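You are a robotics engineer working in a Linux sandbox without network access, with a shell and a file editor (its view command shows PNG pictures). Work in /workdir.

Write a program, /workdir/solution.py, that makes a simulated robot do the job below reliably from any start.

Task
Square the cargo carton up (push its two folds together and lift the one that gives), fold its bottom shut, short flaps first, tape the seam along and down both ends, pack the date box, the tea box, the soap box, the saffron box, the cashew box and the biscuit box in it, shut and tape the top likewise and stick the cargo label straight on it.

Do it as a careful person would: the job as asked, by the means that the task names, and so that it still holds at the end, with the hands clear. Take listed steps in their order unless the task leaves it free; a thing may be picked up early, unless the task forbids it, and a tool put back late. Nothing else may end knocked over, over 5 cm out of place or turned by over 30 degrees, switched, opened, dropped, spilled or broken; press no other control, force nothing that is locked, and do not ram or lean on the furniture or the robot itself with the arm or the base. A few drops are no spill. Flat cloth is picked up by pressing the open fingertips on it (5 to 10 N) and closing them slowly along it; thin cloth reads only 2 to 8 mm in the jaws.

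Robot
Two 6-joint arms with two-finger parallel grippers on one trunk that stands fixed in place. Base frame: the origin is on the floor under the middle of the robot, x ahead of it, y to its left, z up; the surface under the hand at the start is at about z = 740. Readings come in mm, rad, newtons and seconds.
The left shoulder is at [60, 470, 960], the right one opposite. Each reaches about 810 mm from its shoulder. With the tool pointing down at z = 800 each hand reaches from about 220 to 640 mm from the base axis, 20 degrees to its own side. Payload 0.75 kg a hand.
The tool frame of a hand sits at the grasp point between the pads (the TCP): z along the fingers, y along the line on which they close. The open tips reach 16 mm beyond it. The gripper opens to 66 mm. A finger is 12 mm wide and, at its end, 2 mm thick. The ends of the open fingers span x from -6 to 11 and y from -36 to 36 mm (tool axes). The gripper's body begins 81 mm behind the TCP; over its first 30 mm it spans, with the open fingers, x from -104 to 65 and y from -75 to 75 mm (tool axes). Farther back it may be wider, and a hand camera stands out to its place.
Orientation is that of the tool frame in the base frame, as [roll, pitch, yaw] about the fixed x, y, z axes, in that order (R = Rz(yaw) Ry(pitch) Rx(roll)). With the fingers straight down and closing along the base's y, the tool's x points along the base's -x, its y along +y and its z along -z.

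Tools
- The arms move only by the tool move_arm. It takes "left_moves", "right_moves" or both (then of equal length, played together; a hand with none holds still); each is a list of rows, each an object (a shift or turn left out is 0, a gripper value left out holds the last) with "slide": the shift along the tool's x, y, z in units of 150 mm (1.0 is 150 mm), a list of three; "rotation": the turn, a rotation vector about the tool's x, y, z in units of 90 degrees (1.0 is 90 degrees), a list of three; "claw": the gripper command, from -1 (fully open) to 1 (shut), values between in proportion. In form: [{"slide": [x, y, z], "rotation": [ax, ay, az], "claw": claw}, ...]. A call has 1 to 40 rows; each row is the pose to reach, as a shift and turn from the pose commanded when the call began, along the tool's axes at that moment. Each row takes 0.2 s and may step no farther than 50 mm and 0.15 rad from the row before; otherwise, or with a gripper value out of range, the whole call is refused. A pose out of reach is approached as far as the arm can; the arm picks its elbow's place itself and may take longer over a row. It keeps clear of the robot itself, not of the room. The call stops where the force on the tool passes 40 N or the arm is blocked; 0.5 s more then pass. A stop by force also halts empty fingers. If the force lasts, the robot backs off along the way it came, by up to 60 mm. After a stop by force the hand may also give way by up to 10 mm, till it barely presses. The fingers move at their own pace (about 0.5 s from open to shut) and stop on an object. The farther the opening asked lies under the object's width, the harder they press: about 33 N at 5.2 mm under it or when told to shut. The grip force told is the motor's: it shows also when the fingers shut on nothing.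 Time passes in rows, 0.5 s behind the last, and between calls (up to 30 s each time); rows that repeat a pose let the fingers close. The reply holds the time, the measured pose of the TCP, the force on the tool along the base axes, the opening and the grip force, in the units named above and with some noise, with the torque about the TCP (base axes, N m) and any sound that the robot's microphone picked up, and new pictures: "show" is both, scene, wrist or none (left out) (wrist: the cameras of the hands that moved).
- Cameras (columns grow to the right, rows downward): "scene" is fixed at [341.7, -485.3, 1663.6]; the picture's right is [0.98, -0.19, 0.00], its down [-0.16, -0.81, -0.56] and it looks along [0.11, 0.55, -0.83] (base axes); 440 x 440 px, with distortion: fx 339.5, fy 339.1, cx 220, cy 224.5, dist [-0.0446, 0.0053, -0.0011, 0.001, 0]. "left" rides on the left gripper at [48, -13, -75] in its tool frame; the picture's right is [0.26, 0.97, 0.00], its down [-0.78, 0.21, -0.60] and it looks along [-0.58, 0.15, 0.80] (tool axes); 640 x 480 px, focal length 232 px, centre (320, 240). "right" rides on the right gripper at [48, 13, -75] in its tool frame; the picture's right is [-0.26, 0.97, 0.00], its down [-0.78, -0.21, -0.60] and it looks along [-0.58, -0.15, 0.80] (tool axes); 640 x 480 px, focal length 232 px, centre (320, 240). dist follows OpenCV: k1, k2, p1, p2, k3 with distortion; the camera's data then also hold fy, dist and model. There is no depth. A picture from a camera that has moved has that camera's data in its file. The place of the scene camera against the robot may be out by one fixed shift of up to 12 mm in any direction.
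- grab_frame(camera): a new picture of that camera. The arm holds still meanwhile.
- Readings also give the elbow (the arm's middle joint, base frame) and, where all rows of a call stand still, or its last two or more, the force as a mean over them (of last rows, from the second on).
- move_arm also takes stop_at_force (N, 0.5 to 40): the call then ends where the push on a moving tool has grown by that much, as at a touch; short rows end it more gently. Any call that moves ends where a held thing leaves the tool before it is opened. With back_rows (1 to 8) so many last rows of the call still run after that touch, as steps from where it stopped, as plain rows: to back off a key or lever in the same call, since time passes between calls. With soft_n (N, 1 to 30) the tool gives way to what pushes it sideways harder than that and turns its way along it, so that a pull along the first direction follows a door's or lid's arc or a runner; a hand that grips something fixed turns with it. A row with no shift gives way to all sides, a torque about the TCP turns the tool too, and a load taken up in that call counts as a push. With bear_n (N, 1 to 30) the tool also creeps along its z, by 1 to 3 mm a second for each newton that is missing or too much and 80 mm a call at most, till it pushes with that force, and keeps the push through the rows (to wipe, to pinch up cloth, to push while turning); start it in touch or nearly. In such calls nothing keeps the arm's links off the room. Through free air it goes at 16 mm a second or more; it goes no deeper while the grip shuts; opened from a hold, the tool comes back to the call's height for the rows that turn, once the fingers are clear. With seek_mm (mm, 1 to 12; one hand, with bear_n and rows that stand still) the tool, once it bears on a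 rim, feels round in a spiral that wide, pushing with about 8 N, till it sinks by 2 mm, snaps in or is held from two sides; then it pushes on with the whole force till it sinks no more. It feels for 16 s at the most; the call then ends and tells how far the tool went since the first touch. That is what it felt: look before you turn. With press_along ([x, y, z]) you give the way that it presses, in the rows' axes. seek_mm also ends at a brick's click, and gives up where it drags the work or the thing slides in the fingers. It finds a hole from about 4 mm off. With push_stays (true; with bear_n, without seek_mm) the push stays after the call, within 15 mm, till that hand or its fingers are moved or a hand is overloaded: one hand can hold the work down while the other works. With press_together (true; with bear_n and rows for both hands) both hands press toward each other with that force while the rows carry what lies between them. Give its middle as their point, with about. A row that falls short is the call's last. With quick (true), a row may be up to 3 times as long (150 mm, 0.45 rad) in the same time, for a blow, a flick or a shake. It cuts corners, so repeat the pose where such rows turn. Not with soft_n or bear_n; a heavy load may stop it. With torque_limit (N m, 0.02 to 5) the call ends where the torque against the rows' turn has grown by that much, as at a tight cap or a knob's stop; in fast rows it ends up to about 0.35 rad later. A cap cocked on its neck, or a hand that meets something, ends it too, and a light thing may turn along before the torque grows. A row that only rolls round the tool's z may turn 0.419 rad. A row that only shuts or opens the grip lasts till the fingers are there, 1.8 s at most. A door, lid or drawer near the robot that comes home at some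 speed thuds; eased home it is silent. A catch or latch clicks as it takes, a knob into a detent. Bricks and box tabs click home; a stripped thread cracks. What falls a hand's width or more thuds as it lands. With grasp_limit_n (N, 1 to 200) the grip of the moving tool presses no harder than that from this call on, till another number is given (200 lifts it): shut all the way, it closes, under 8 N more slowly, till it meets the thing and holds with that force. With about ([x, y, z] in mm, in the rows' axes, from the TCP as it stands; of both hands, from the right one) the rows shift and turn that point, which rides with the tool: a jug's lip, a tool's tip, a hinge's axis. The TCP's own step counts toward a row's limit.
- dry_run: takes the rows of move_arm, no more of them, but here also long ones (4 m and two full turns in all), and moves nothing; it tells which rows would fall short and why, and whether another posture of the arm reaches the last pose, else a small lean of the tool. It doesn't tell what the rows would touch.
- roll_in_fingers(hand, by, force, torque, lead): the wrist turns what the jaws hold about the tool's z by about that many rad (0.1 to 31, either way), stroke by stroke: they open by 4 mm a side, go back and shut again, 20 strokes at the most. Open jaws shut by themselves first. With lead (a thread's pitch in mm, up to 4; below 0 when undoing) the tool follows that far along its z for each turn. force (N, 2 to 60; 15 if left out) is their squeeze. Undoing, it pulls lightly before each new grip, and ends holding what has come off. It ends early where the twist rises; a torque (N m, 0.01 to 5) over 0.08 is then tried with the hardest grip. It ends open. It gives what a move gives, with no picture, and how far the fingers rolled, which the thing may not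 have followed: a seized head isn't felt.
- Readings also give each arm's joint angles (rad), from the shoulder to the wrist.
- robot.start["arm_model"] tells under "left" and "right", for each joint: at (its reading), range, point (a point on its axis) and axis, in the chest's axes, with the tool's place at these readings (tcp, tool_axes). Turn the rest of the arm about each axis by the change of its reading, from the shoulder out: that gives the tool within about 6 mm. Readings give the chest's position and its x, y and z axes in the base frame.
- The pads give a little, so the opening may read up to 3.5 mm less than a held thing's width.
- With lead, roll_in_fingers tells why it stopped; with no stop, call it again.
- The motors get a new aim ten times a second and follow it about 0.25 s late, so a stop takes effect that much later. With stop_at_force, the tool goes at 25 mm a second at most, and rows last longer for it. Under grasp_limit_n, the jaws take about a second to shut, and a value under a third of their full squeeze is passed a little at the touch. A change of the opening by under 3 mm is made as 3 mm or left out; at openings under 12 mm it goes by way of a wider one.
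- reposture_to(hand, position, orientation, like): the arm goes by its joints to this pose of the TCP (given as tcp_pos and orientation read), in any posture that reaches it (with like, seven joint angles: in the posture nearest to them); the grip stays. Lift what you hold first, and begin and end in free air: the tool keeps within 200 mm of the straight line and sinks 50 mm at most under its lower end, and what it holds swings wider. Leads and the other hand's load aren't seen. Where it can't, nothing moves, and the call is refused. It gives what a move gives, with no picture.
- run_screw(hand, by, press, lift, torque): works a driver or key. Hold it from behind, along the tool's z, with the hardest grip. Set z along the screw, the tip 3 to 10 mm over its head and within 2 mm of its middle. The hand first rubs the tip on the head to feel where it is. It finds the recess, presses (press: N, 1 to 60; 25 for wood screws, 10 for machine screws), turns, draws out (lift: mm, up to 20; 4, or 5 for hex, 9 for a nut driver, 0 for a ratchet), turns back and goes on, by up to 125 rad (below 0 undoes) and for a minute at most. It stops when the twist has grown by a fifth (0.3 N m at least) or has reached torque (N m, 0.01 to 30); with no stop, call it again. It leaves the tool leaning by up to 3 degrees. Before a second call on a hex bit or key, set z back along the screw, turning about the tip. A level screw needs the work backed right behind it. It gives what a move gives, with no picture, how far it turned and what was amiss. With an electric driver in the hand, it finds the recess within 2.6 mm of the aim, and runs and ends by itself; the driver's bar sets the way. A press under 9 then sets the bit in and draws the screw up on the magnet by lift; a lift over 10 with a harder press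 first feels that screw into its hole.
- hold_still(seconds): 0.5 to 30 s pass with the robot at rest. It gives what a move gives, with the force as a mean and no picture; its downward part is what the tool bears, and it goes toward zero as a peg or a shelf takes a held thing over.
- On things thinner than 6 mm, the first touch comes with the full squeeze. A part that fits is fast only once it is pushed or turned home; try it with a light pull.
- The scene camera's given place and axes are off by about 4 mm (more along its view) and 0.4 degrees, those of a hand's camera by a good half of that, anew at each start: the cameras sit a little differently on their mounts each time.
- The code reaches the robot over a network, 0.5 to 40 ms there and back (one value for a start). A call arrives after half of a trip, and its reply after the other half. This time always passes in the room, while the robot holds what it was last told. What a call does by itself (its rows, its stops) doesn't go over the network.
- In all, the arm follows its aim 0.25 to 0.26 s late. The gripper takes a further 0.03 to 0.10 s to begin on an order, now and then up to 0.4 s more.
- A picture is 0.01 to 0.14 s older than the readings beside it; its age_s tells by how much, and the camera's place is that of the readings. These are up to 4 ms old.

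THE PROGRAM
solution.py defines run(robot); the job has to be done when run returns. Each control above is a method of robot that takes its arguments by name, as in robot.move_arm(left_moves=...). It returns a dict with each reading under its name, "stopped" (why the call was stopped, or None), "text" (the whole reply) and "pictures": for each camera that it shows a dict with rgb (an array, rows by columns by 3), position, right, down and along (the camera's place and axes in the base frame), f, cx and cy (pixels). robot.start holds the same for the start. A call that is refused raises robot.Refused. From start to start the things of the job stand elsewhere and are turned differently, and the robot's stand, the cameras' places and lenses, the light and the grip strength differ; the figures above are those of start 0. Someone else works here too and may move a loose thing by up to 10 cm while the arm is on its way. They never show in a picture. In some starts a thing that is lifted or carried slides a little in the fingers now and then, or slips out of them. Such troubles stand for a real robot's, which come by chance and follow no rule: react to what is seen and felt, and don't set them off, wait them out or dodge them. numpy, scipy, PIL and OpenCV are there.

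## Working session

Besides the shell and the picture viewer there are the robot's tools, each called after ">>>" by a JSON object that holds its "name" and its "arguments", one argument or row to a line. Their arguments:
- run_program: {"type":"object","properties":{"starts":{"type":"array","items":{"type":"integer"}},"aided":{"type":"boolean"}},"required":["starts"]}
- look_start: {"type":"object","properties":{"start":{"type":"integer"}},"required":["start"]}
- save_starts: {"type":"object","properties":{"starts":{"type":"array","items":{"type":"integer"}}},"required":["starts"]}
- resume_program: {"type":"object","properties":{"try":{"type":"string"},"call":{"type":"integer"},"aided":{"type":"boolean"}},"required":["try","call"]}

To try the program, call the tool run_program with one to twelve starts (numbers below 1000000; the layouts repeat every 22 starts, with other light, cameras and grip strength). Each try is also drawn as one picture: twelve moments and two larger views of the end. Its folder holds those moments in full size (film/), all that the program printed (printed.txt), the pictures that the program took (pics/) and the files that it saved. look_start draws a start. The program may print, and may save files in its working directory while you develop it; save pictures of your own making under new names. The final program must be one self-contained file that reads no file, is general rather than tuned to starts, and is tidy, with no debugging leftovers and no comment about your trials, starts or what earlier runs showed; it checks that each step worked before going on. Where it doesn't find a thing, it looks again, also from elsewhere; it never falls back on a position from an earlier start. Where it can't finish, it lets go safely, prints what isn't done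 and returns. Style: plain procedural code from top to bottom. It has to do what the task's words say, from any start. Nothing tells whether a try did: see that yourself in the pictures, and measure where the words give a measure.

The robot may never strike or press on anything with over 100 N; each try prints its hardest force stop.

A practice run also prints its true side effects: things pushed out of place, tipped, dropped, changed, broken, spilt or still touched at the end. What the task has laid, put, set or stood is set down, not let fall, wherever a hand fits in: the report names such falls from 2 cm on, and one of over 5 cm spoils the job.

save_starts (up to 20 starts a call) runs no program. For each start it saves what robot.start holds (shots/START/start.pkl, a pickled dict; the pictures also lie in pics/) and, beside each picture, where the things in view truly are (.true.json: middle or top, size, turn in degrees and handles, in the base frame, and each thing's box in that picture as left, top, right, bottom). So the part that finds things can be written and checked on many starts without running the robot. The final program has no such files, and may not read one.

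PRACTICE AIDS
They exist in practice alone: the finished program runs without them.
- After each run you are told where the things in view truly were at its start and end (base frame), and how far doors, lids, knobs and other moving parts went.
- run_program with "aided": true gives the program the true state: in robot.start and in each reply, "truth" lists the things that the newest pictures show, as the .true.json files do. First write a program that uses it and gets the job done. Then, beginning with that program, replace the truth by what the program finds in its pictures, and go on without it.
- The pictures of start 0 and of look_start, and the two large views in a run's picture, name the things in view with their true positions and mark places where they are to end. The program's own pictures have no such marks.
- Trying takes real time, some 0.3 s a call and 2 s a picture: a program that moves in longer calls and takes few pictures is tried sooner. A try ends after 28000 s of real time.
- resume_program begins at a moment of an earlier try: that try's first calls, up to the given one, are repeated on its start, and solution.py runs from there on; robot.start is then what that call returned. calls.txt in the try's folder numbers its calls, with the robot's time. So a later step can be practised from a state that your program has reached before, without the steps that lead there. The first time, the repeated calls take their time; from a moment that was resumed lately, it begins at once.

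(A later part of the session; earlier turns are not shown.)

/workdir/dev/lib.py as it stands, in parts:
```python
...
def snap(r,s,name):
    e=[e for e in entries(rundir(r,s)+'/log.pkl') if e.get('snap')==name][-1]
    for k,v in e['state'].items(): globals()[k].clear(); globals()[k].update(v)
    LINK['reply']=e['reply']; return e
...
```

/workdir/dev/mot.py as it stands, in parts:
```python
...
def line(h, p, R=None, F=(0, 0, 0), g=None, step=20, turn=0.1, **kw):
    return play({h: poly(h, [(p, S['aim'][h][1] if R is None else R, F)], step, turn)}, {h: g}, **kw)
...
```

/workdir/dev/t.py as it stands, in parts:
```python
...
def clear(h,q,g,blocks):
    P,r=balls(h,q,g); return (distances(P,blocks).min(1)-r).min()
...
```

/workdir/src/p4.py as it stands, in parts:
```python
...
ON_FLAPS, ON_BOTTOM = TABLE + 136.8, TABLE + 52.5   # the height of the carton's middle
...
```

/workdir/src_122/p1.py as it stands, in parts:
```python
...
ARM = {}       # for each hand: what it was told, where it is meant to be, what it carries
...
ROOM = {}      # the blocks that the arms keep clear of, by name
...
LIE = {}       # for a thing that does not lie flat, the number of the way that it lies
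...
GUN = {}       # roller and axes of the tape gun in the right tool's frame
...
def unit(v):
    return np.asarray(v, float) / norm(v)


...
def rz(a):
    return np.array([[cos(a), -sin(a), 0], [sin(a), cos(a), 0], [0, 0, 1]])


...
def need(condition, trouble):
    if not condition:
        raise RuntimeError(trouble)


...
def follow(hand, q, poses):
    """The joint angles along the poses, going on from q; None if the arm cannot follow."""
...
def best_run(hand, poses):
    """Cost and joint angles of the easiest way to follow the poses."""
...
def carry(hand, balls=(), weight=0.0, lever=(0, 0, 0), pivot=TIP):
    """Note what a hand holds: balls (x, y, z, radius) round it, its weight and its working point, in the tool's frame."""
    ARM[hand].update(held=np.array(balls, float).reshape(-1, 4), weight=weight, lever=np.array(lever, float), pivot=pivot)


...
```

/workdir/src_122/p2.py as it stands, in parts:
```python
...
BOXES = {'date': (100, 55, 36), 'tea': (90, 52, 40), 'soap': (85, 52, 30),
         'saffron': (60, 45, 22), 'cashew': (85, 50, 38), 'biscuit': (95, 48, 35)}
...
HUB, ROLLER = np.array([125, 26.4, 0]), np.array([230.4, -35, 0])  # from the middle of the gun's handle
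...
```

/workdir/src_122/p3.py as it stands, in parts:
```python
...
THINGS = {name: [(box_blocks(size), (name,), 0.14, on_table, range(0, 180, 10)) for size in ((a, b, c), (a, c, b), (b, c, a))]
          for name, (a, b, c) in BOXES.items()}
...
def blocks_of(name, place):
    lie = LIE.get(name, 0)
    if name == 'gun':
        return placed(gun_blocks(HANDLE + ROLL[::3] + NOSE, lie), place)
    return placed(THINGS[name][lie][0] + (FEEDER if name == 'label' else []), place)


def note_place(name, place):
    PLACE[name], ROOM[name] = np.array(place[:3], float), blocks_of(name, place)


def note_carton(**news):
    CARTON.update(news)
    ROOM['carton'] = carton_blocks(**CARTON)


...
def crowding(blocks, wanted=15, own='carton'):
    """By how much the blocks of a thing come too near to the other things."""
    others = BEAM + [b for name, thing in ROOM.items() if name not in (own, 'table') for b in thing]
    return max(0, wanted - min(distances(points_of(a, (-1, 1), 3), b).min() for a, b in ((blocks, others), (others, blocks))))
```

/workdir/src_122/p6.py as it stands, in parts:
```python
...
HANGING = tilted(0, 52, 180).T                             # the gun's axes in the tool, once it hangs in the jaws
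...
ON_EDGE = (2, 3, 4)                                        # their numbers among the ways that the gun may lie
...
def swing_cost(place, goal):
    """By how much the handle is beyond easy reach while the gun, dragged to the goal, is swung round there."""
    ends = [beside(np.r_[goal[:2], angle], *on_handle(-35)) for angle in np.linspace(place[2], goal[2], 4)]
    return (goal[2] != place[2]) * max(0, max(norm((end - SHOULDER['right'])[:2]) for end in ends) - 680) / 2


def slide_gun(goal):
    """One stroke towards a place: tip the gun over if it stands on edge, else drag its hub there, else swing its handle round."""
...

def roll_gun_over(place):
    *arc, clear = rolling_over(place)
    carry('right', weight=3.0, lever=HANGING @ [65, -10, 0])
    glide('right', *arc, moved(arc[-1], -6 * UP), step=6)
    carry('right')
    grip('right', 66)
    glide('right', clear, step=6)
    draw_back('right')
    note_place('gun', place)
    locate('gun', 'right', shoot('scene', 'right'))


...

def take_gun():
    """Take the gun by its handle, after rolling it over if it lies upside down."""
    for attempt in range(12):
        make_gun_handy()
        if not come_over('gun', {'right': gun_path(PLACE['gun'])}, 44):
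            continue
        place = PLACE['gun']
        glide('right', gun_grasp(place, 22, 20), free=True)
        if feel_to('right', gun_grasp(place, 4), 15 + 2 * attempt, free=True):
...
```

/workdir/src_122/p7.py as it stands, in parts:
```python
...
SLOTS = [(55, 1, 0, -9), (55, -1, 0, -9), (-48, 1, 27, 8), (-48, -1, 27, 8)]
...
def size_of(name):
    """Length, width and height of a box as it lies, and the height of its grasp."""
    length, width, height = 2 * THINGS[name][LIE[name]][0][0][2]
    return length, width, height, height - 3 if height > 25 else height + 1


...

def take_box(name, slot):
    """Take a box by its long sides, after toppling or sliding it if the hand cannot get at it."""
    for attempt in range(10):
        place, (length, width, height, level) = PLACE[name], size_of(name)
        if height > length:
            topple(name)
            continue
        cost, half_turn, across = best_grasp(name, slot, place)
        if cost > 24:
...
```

View /workdir/v.png

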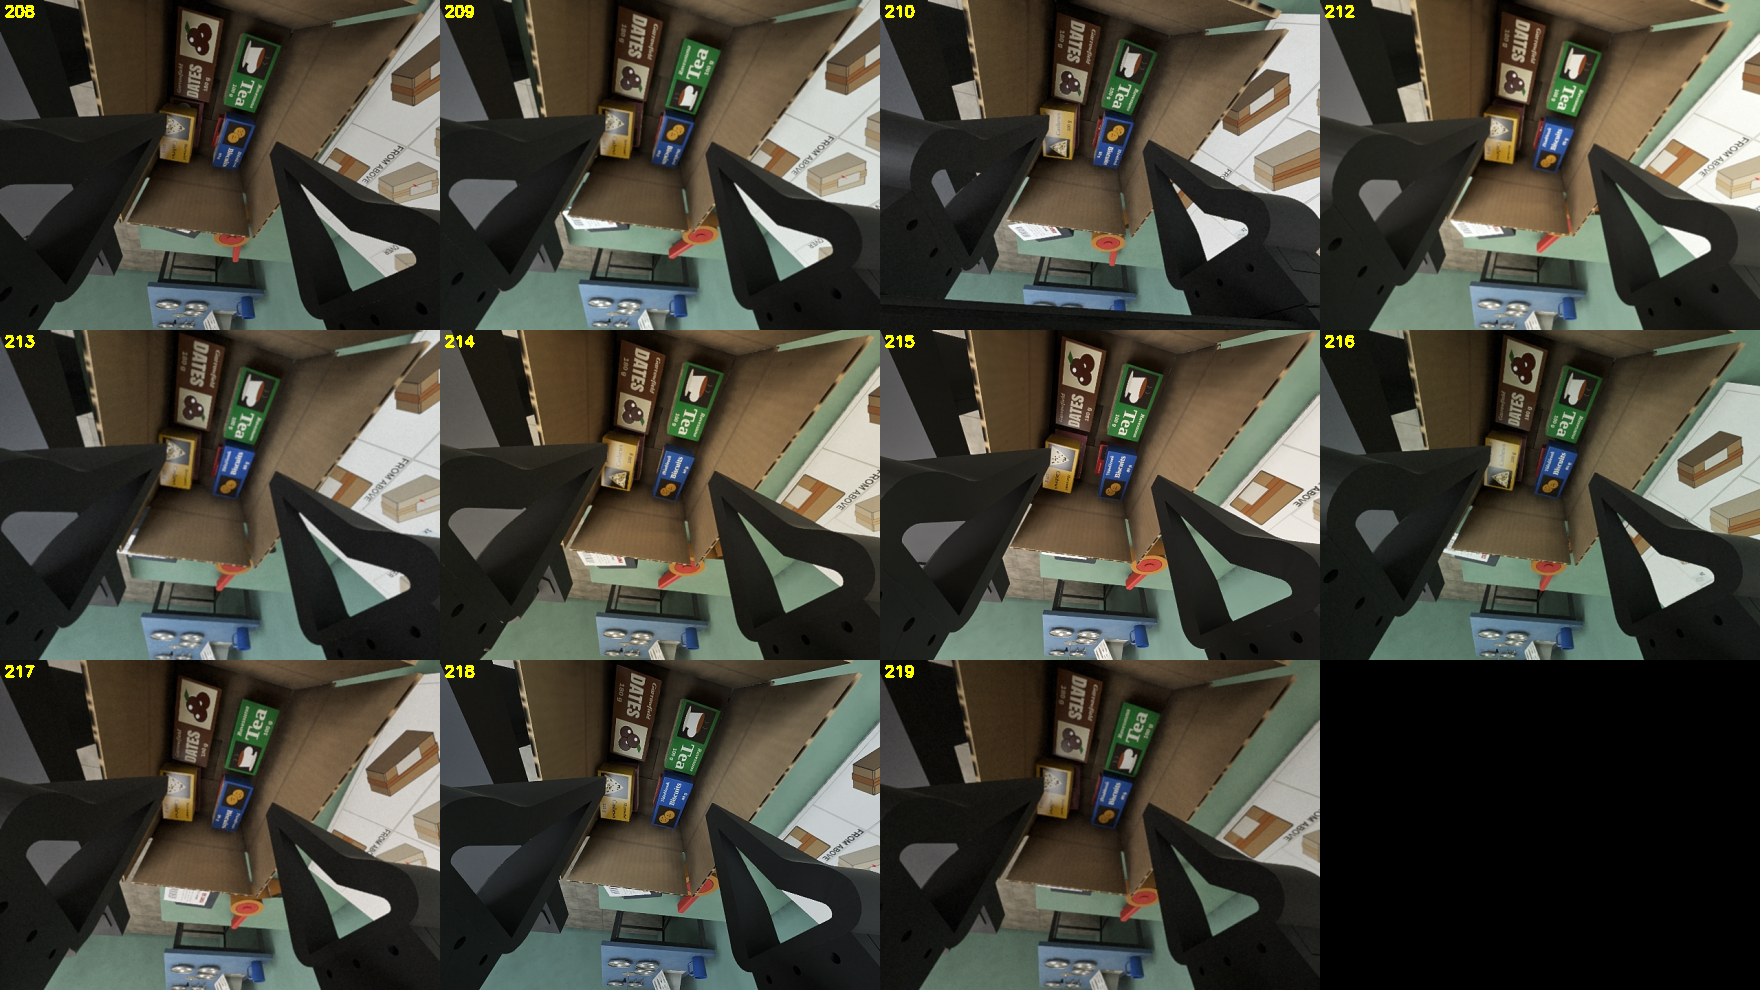

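View /workdir/v2.png

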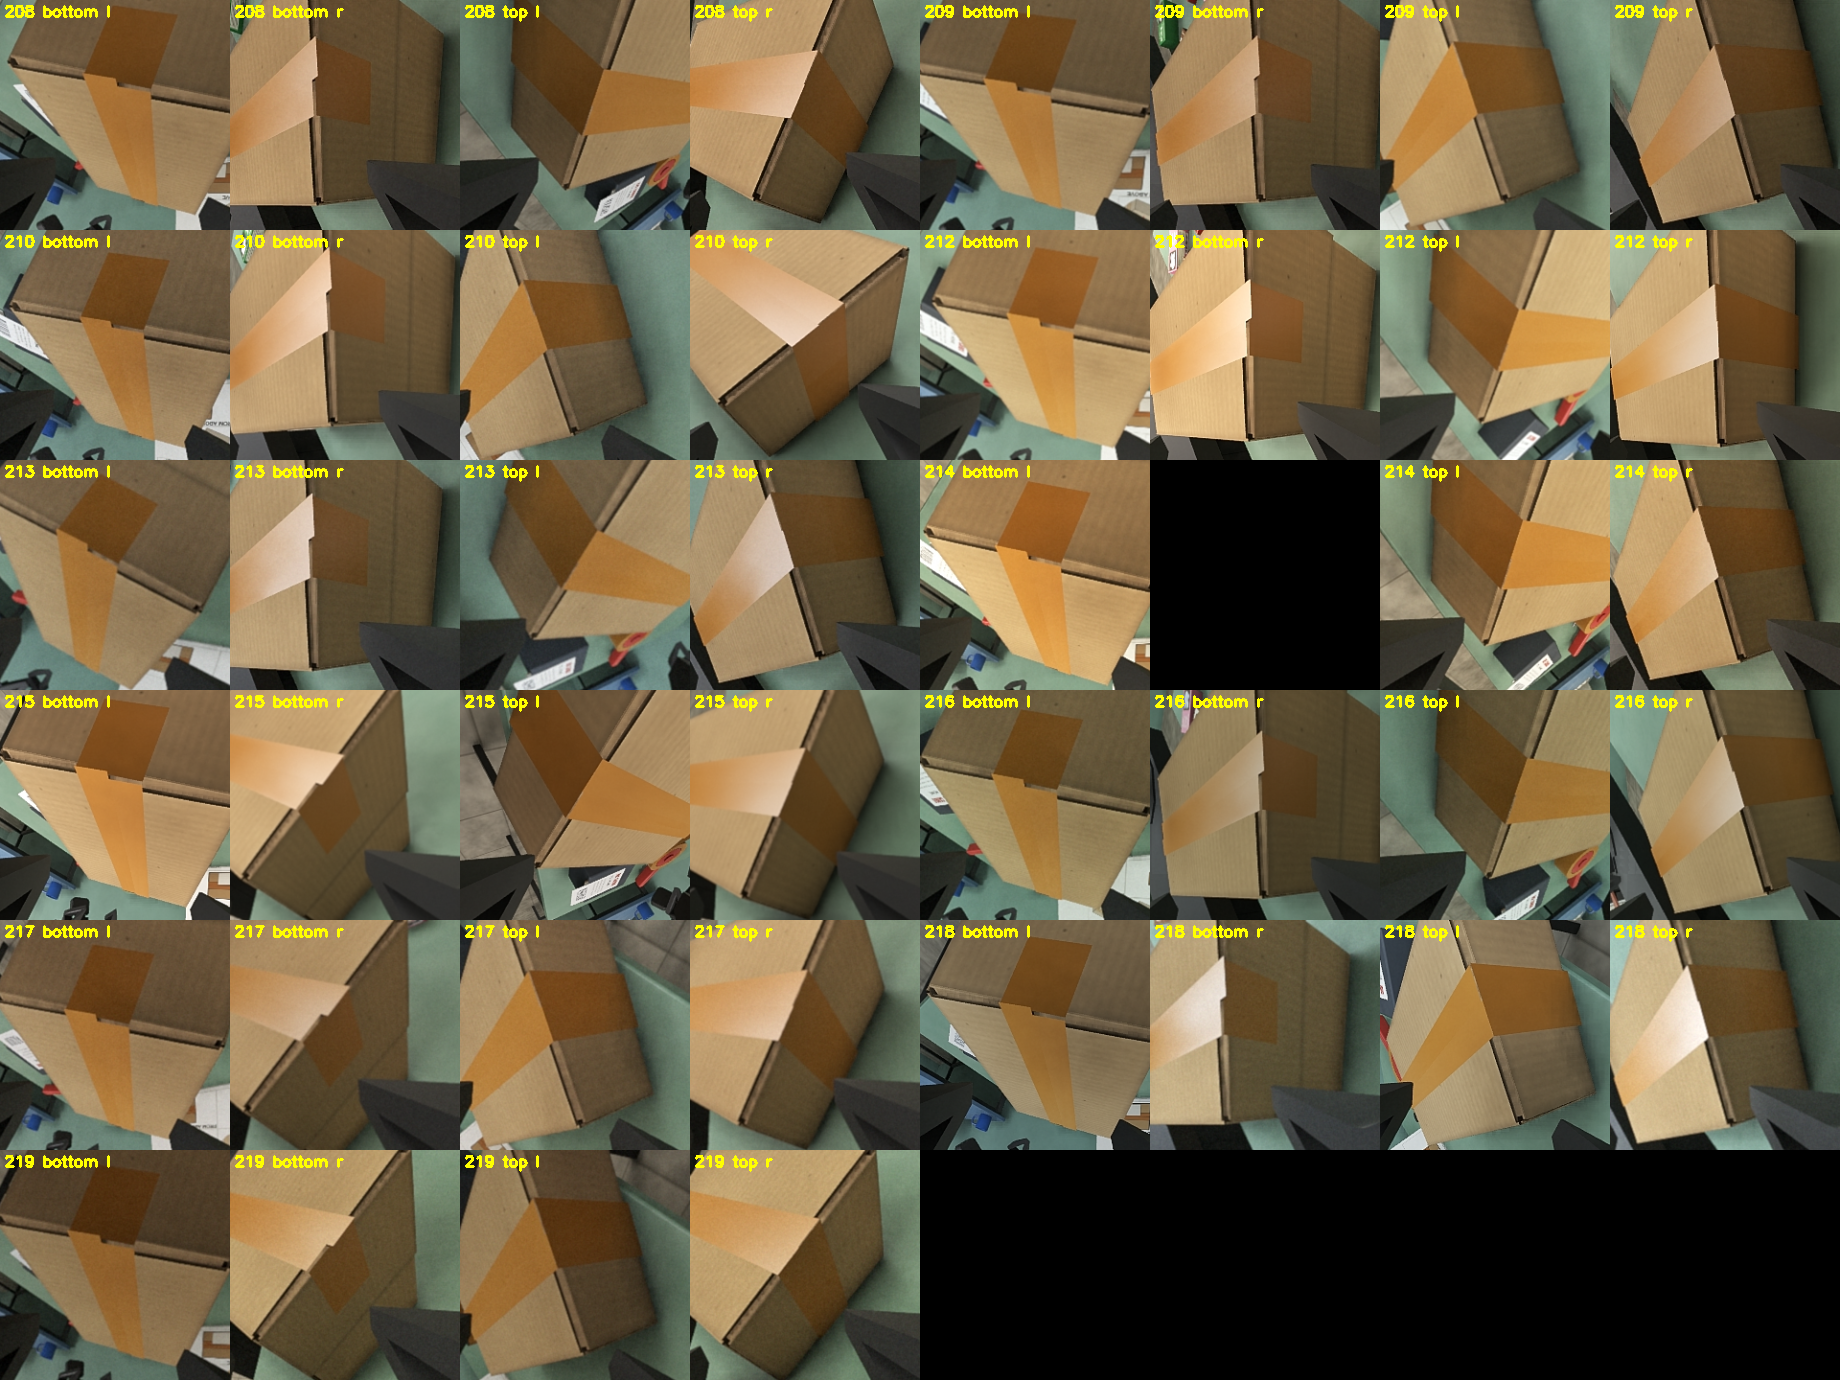

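```bash
cd /workdir; cat > dev/t41.py <<'E'
exec(open('/workdir/dev/lib.py').read())
import traceback, collections
seed=int(sys.argv[1]); rng=np.random.default_rng(seed); T0=time.time()
def play(paths,gaps=None,free=False,**o):
    for h,p in paths.items():
        run=follow(h,ARM[h]['q'],p); need(run is not None,'a pose is out of reach'); ARM[h].update(q=run[-1],aim=p[-1][:3])
    return True
def travel(hand,*poses,gap=None):
    run=best_run(hand,poses)[1]; need(run is not None,'travel out of reach'); ARM[hand].update(q=run[0],aim=poses[0][:3]); return True
def locate(*a): return 0
def shoot(*a): return []
def missed(h): return 0
def pose_of(h): return ARM[h]['aim']
def settle(*h): pass
cnt=collections.Counter()
while time.time()-T0<float(sys.argv[2]):
    snap('123',211,'flip') if not cnt else None
    LIE['gun']=int(rng.choice([0,0,1,1,2,3,4]))
    p=np.array([rng.uniform(330,760),rng.uniform(-520,-100),rng.uniform(-180,180)])
    if crowding(blocks_of('gun',p),5,'gun')>0: cnt['skip']+=1; continue
    note_place('gun',p); kind=rng.choice(['hub','swing'])
    goal=np.r_[p[:2]+unit(np.array([560,-360])-p[:2])*rng.uniform(30,200),p[2]] if kind=='hub' else p+[0,0,rng.choice([-45,-30,30,45])]
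    if LIE['gun'] in ON_EDGE: kind='tip'
    if kind=='swing' and swing_cost(p,goal)>5: cnt['skip']+=1; continue
    try: slide_gun(goal); cnt[kind,'ok']+=1
    except RuntimeError as e:
        cnt[kind,str(e)]+=1; print(kind,LIE['gun'],p,goal,e,[f.line for f in traceback.extract_tb(e.__traceback__) if f.name=='drag'][0][:60])
print(cnt)
E
(timeout 100 python dev/t41.py 0 45 > /tmp/a.txt & timeout 100 python dev/t41.py 1 45 > /tmp/b.txt; wait); tail -n 22 /tmp/a.txt /tmp/b.txt
```

```text
==> /tmp/a.txt <==
Counter({'skip': 305, ('tip', 'ok'): 164, (np.str_('hub'), 'ok'): 78, (np.str_('swing'), 'ok'): 53})

==> /tmp/b.txt <==
Counter({'skip': 295, ('tip', 'ok'): 148, (np.str_('hub'), 'ok'): 99, (np.str_('swing'), 'ok'): 55})
```

```bash
cd /workdir; cat > dev/t42.py <<'E'
src=open('/workdir/dev/t41.py').read(); exec(src[:src.index('while time.time()')])
snap('123',211,'flip'); G={'left':66,'right':44}; W={'w':22}
def grip(h,gap,**o): G[h]=W['w'] if gap==0 else gap; return True
def gap_of(h): return G[h]
def resync(h): pass
def see_gun(): GUN.update(roller=HANGING@([-38,0,6]+ROLLER),axes=HANGING); return True
class Done(Exception): pass
def better_place(*a): raise Done
_loc=locate
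def locate(name,*a):
    if sys._getframe(1).f_code.co_name in('roll_gun_over',) or sys._getframe(2).f_code.co_name=='topple': raise Done
    return 0
mode=sys.argv[3]; keep={k:list(v) for k,v in ROOM.items()}
if mode=='box': note_carton(middle=np.r_[398,10,ON_BOTTOM],axes=rz(90),skew=0,upper=(0,)*4,lower=(90,)*4); keep={k:list(v) for k,v in ROOM.items()}
while time.time()-T0<float(sys.argv[2]):
    ROOM.clear(); ROOM.update(keep); carry('left'); carry('right')
    if mode=='gun':
        name='gun'; LIE['gun']=int(rng.choice([0,1])); p=np.array([rng.uniform(330,760),rng.uniform(-520,-100),rng.uniform(0,180)])
    else:
        name=str(rng.choice(list(BOXES))); LIE[name]=int(rng.integers(len(THINGS[name]))); p=np.array([rng.uniform(230,760),rng.uniform(140,600),rng.uniform(-90,90)])
    if crowding(blocks_of(name,p),3,name)>0: cnt['skip']+=1; continue
    note_place(name,p)
    try:
        if mode=='gun': take_gun()
        else: W['w']=size_of(name)[1]; take_box(name,SLOTS[rng.integers(4)])
        cnt['ok']+=1
    except Done: cnt['handed on']+=1
    except RuntimeError as e:
        cnt[str(e)]+=1; print(name,LIE[name],p,e,[f.name+': '+f.line[:70] for f in traceback.extract_tb(e.__traceback__) if f.name in('drag','take_box','take_gun','roll_gun_over')][-1])
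print(cnt)
E
(timeout 100 python dev/t42.py 0 40 gun > /tmp/a.txt 2>&1 & timeout 100 python dev/t42.py 1 40 box > /tmp/b.txt 2>&1; wait); tail -n 16 /tmp/a.txt /tmp/b.txt | cut -c1-200
```

```text
==> /tmp/a.txt <==
Counter({'handed on': 4090, 'skip': 3805, 'ok': 856})

==> /tmp/b.txt <==
Counter({'skip': 382, 'ok': 294, 'handed on': 281})
```

```bash
cd /workdir; cat src/p?.py > solution.py; python3 -m py_compile solution.py; rm -rf src_124; cp -r src src_124; diff runs/122_start211/solution.py solution.py; ls runs | grep -E "start(22[0-9]|23[01])$"
```

```text
1101a1102,1104
>     def stroke(hand, slant):
>         return [press(hand, slant, 0, 50)] + [press(hand, slant, share) for share in (0, 0.25, 0.5, 0.75, 1)]
> 
1103d1105
<         poses = [press(hand, slant, 0, 50)] + [press(hand, slant, share) for share in (0, 0.25, 0.5, 0.75, 1)]
1105c1107
<         return slant[0] / 50 + off_pads + abs(slant[1]) / 10 + lack_of_room(hand, poses, gap, (name, 'table'))
---
>         return slant[0] / 50 + off_pads + abs(slant[1]) / 10 + lack_of_room(hand, stroke(hand, slant), gap, (name, 'table'))
1113c1115
<     if not come_over(name, {hand: [station(0, 50)[hand], station(0)[hand], station(1)[hand]] for hand in spots}, gap, 25):
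---
>     if not come_over(name, {hand: stroke(hand, slants[hand]) for hand in spots}, gap, 25):
```

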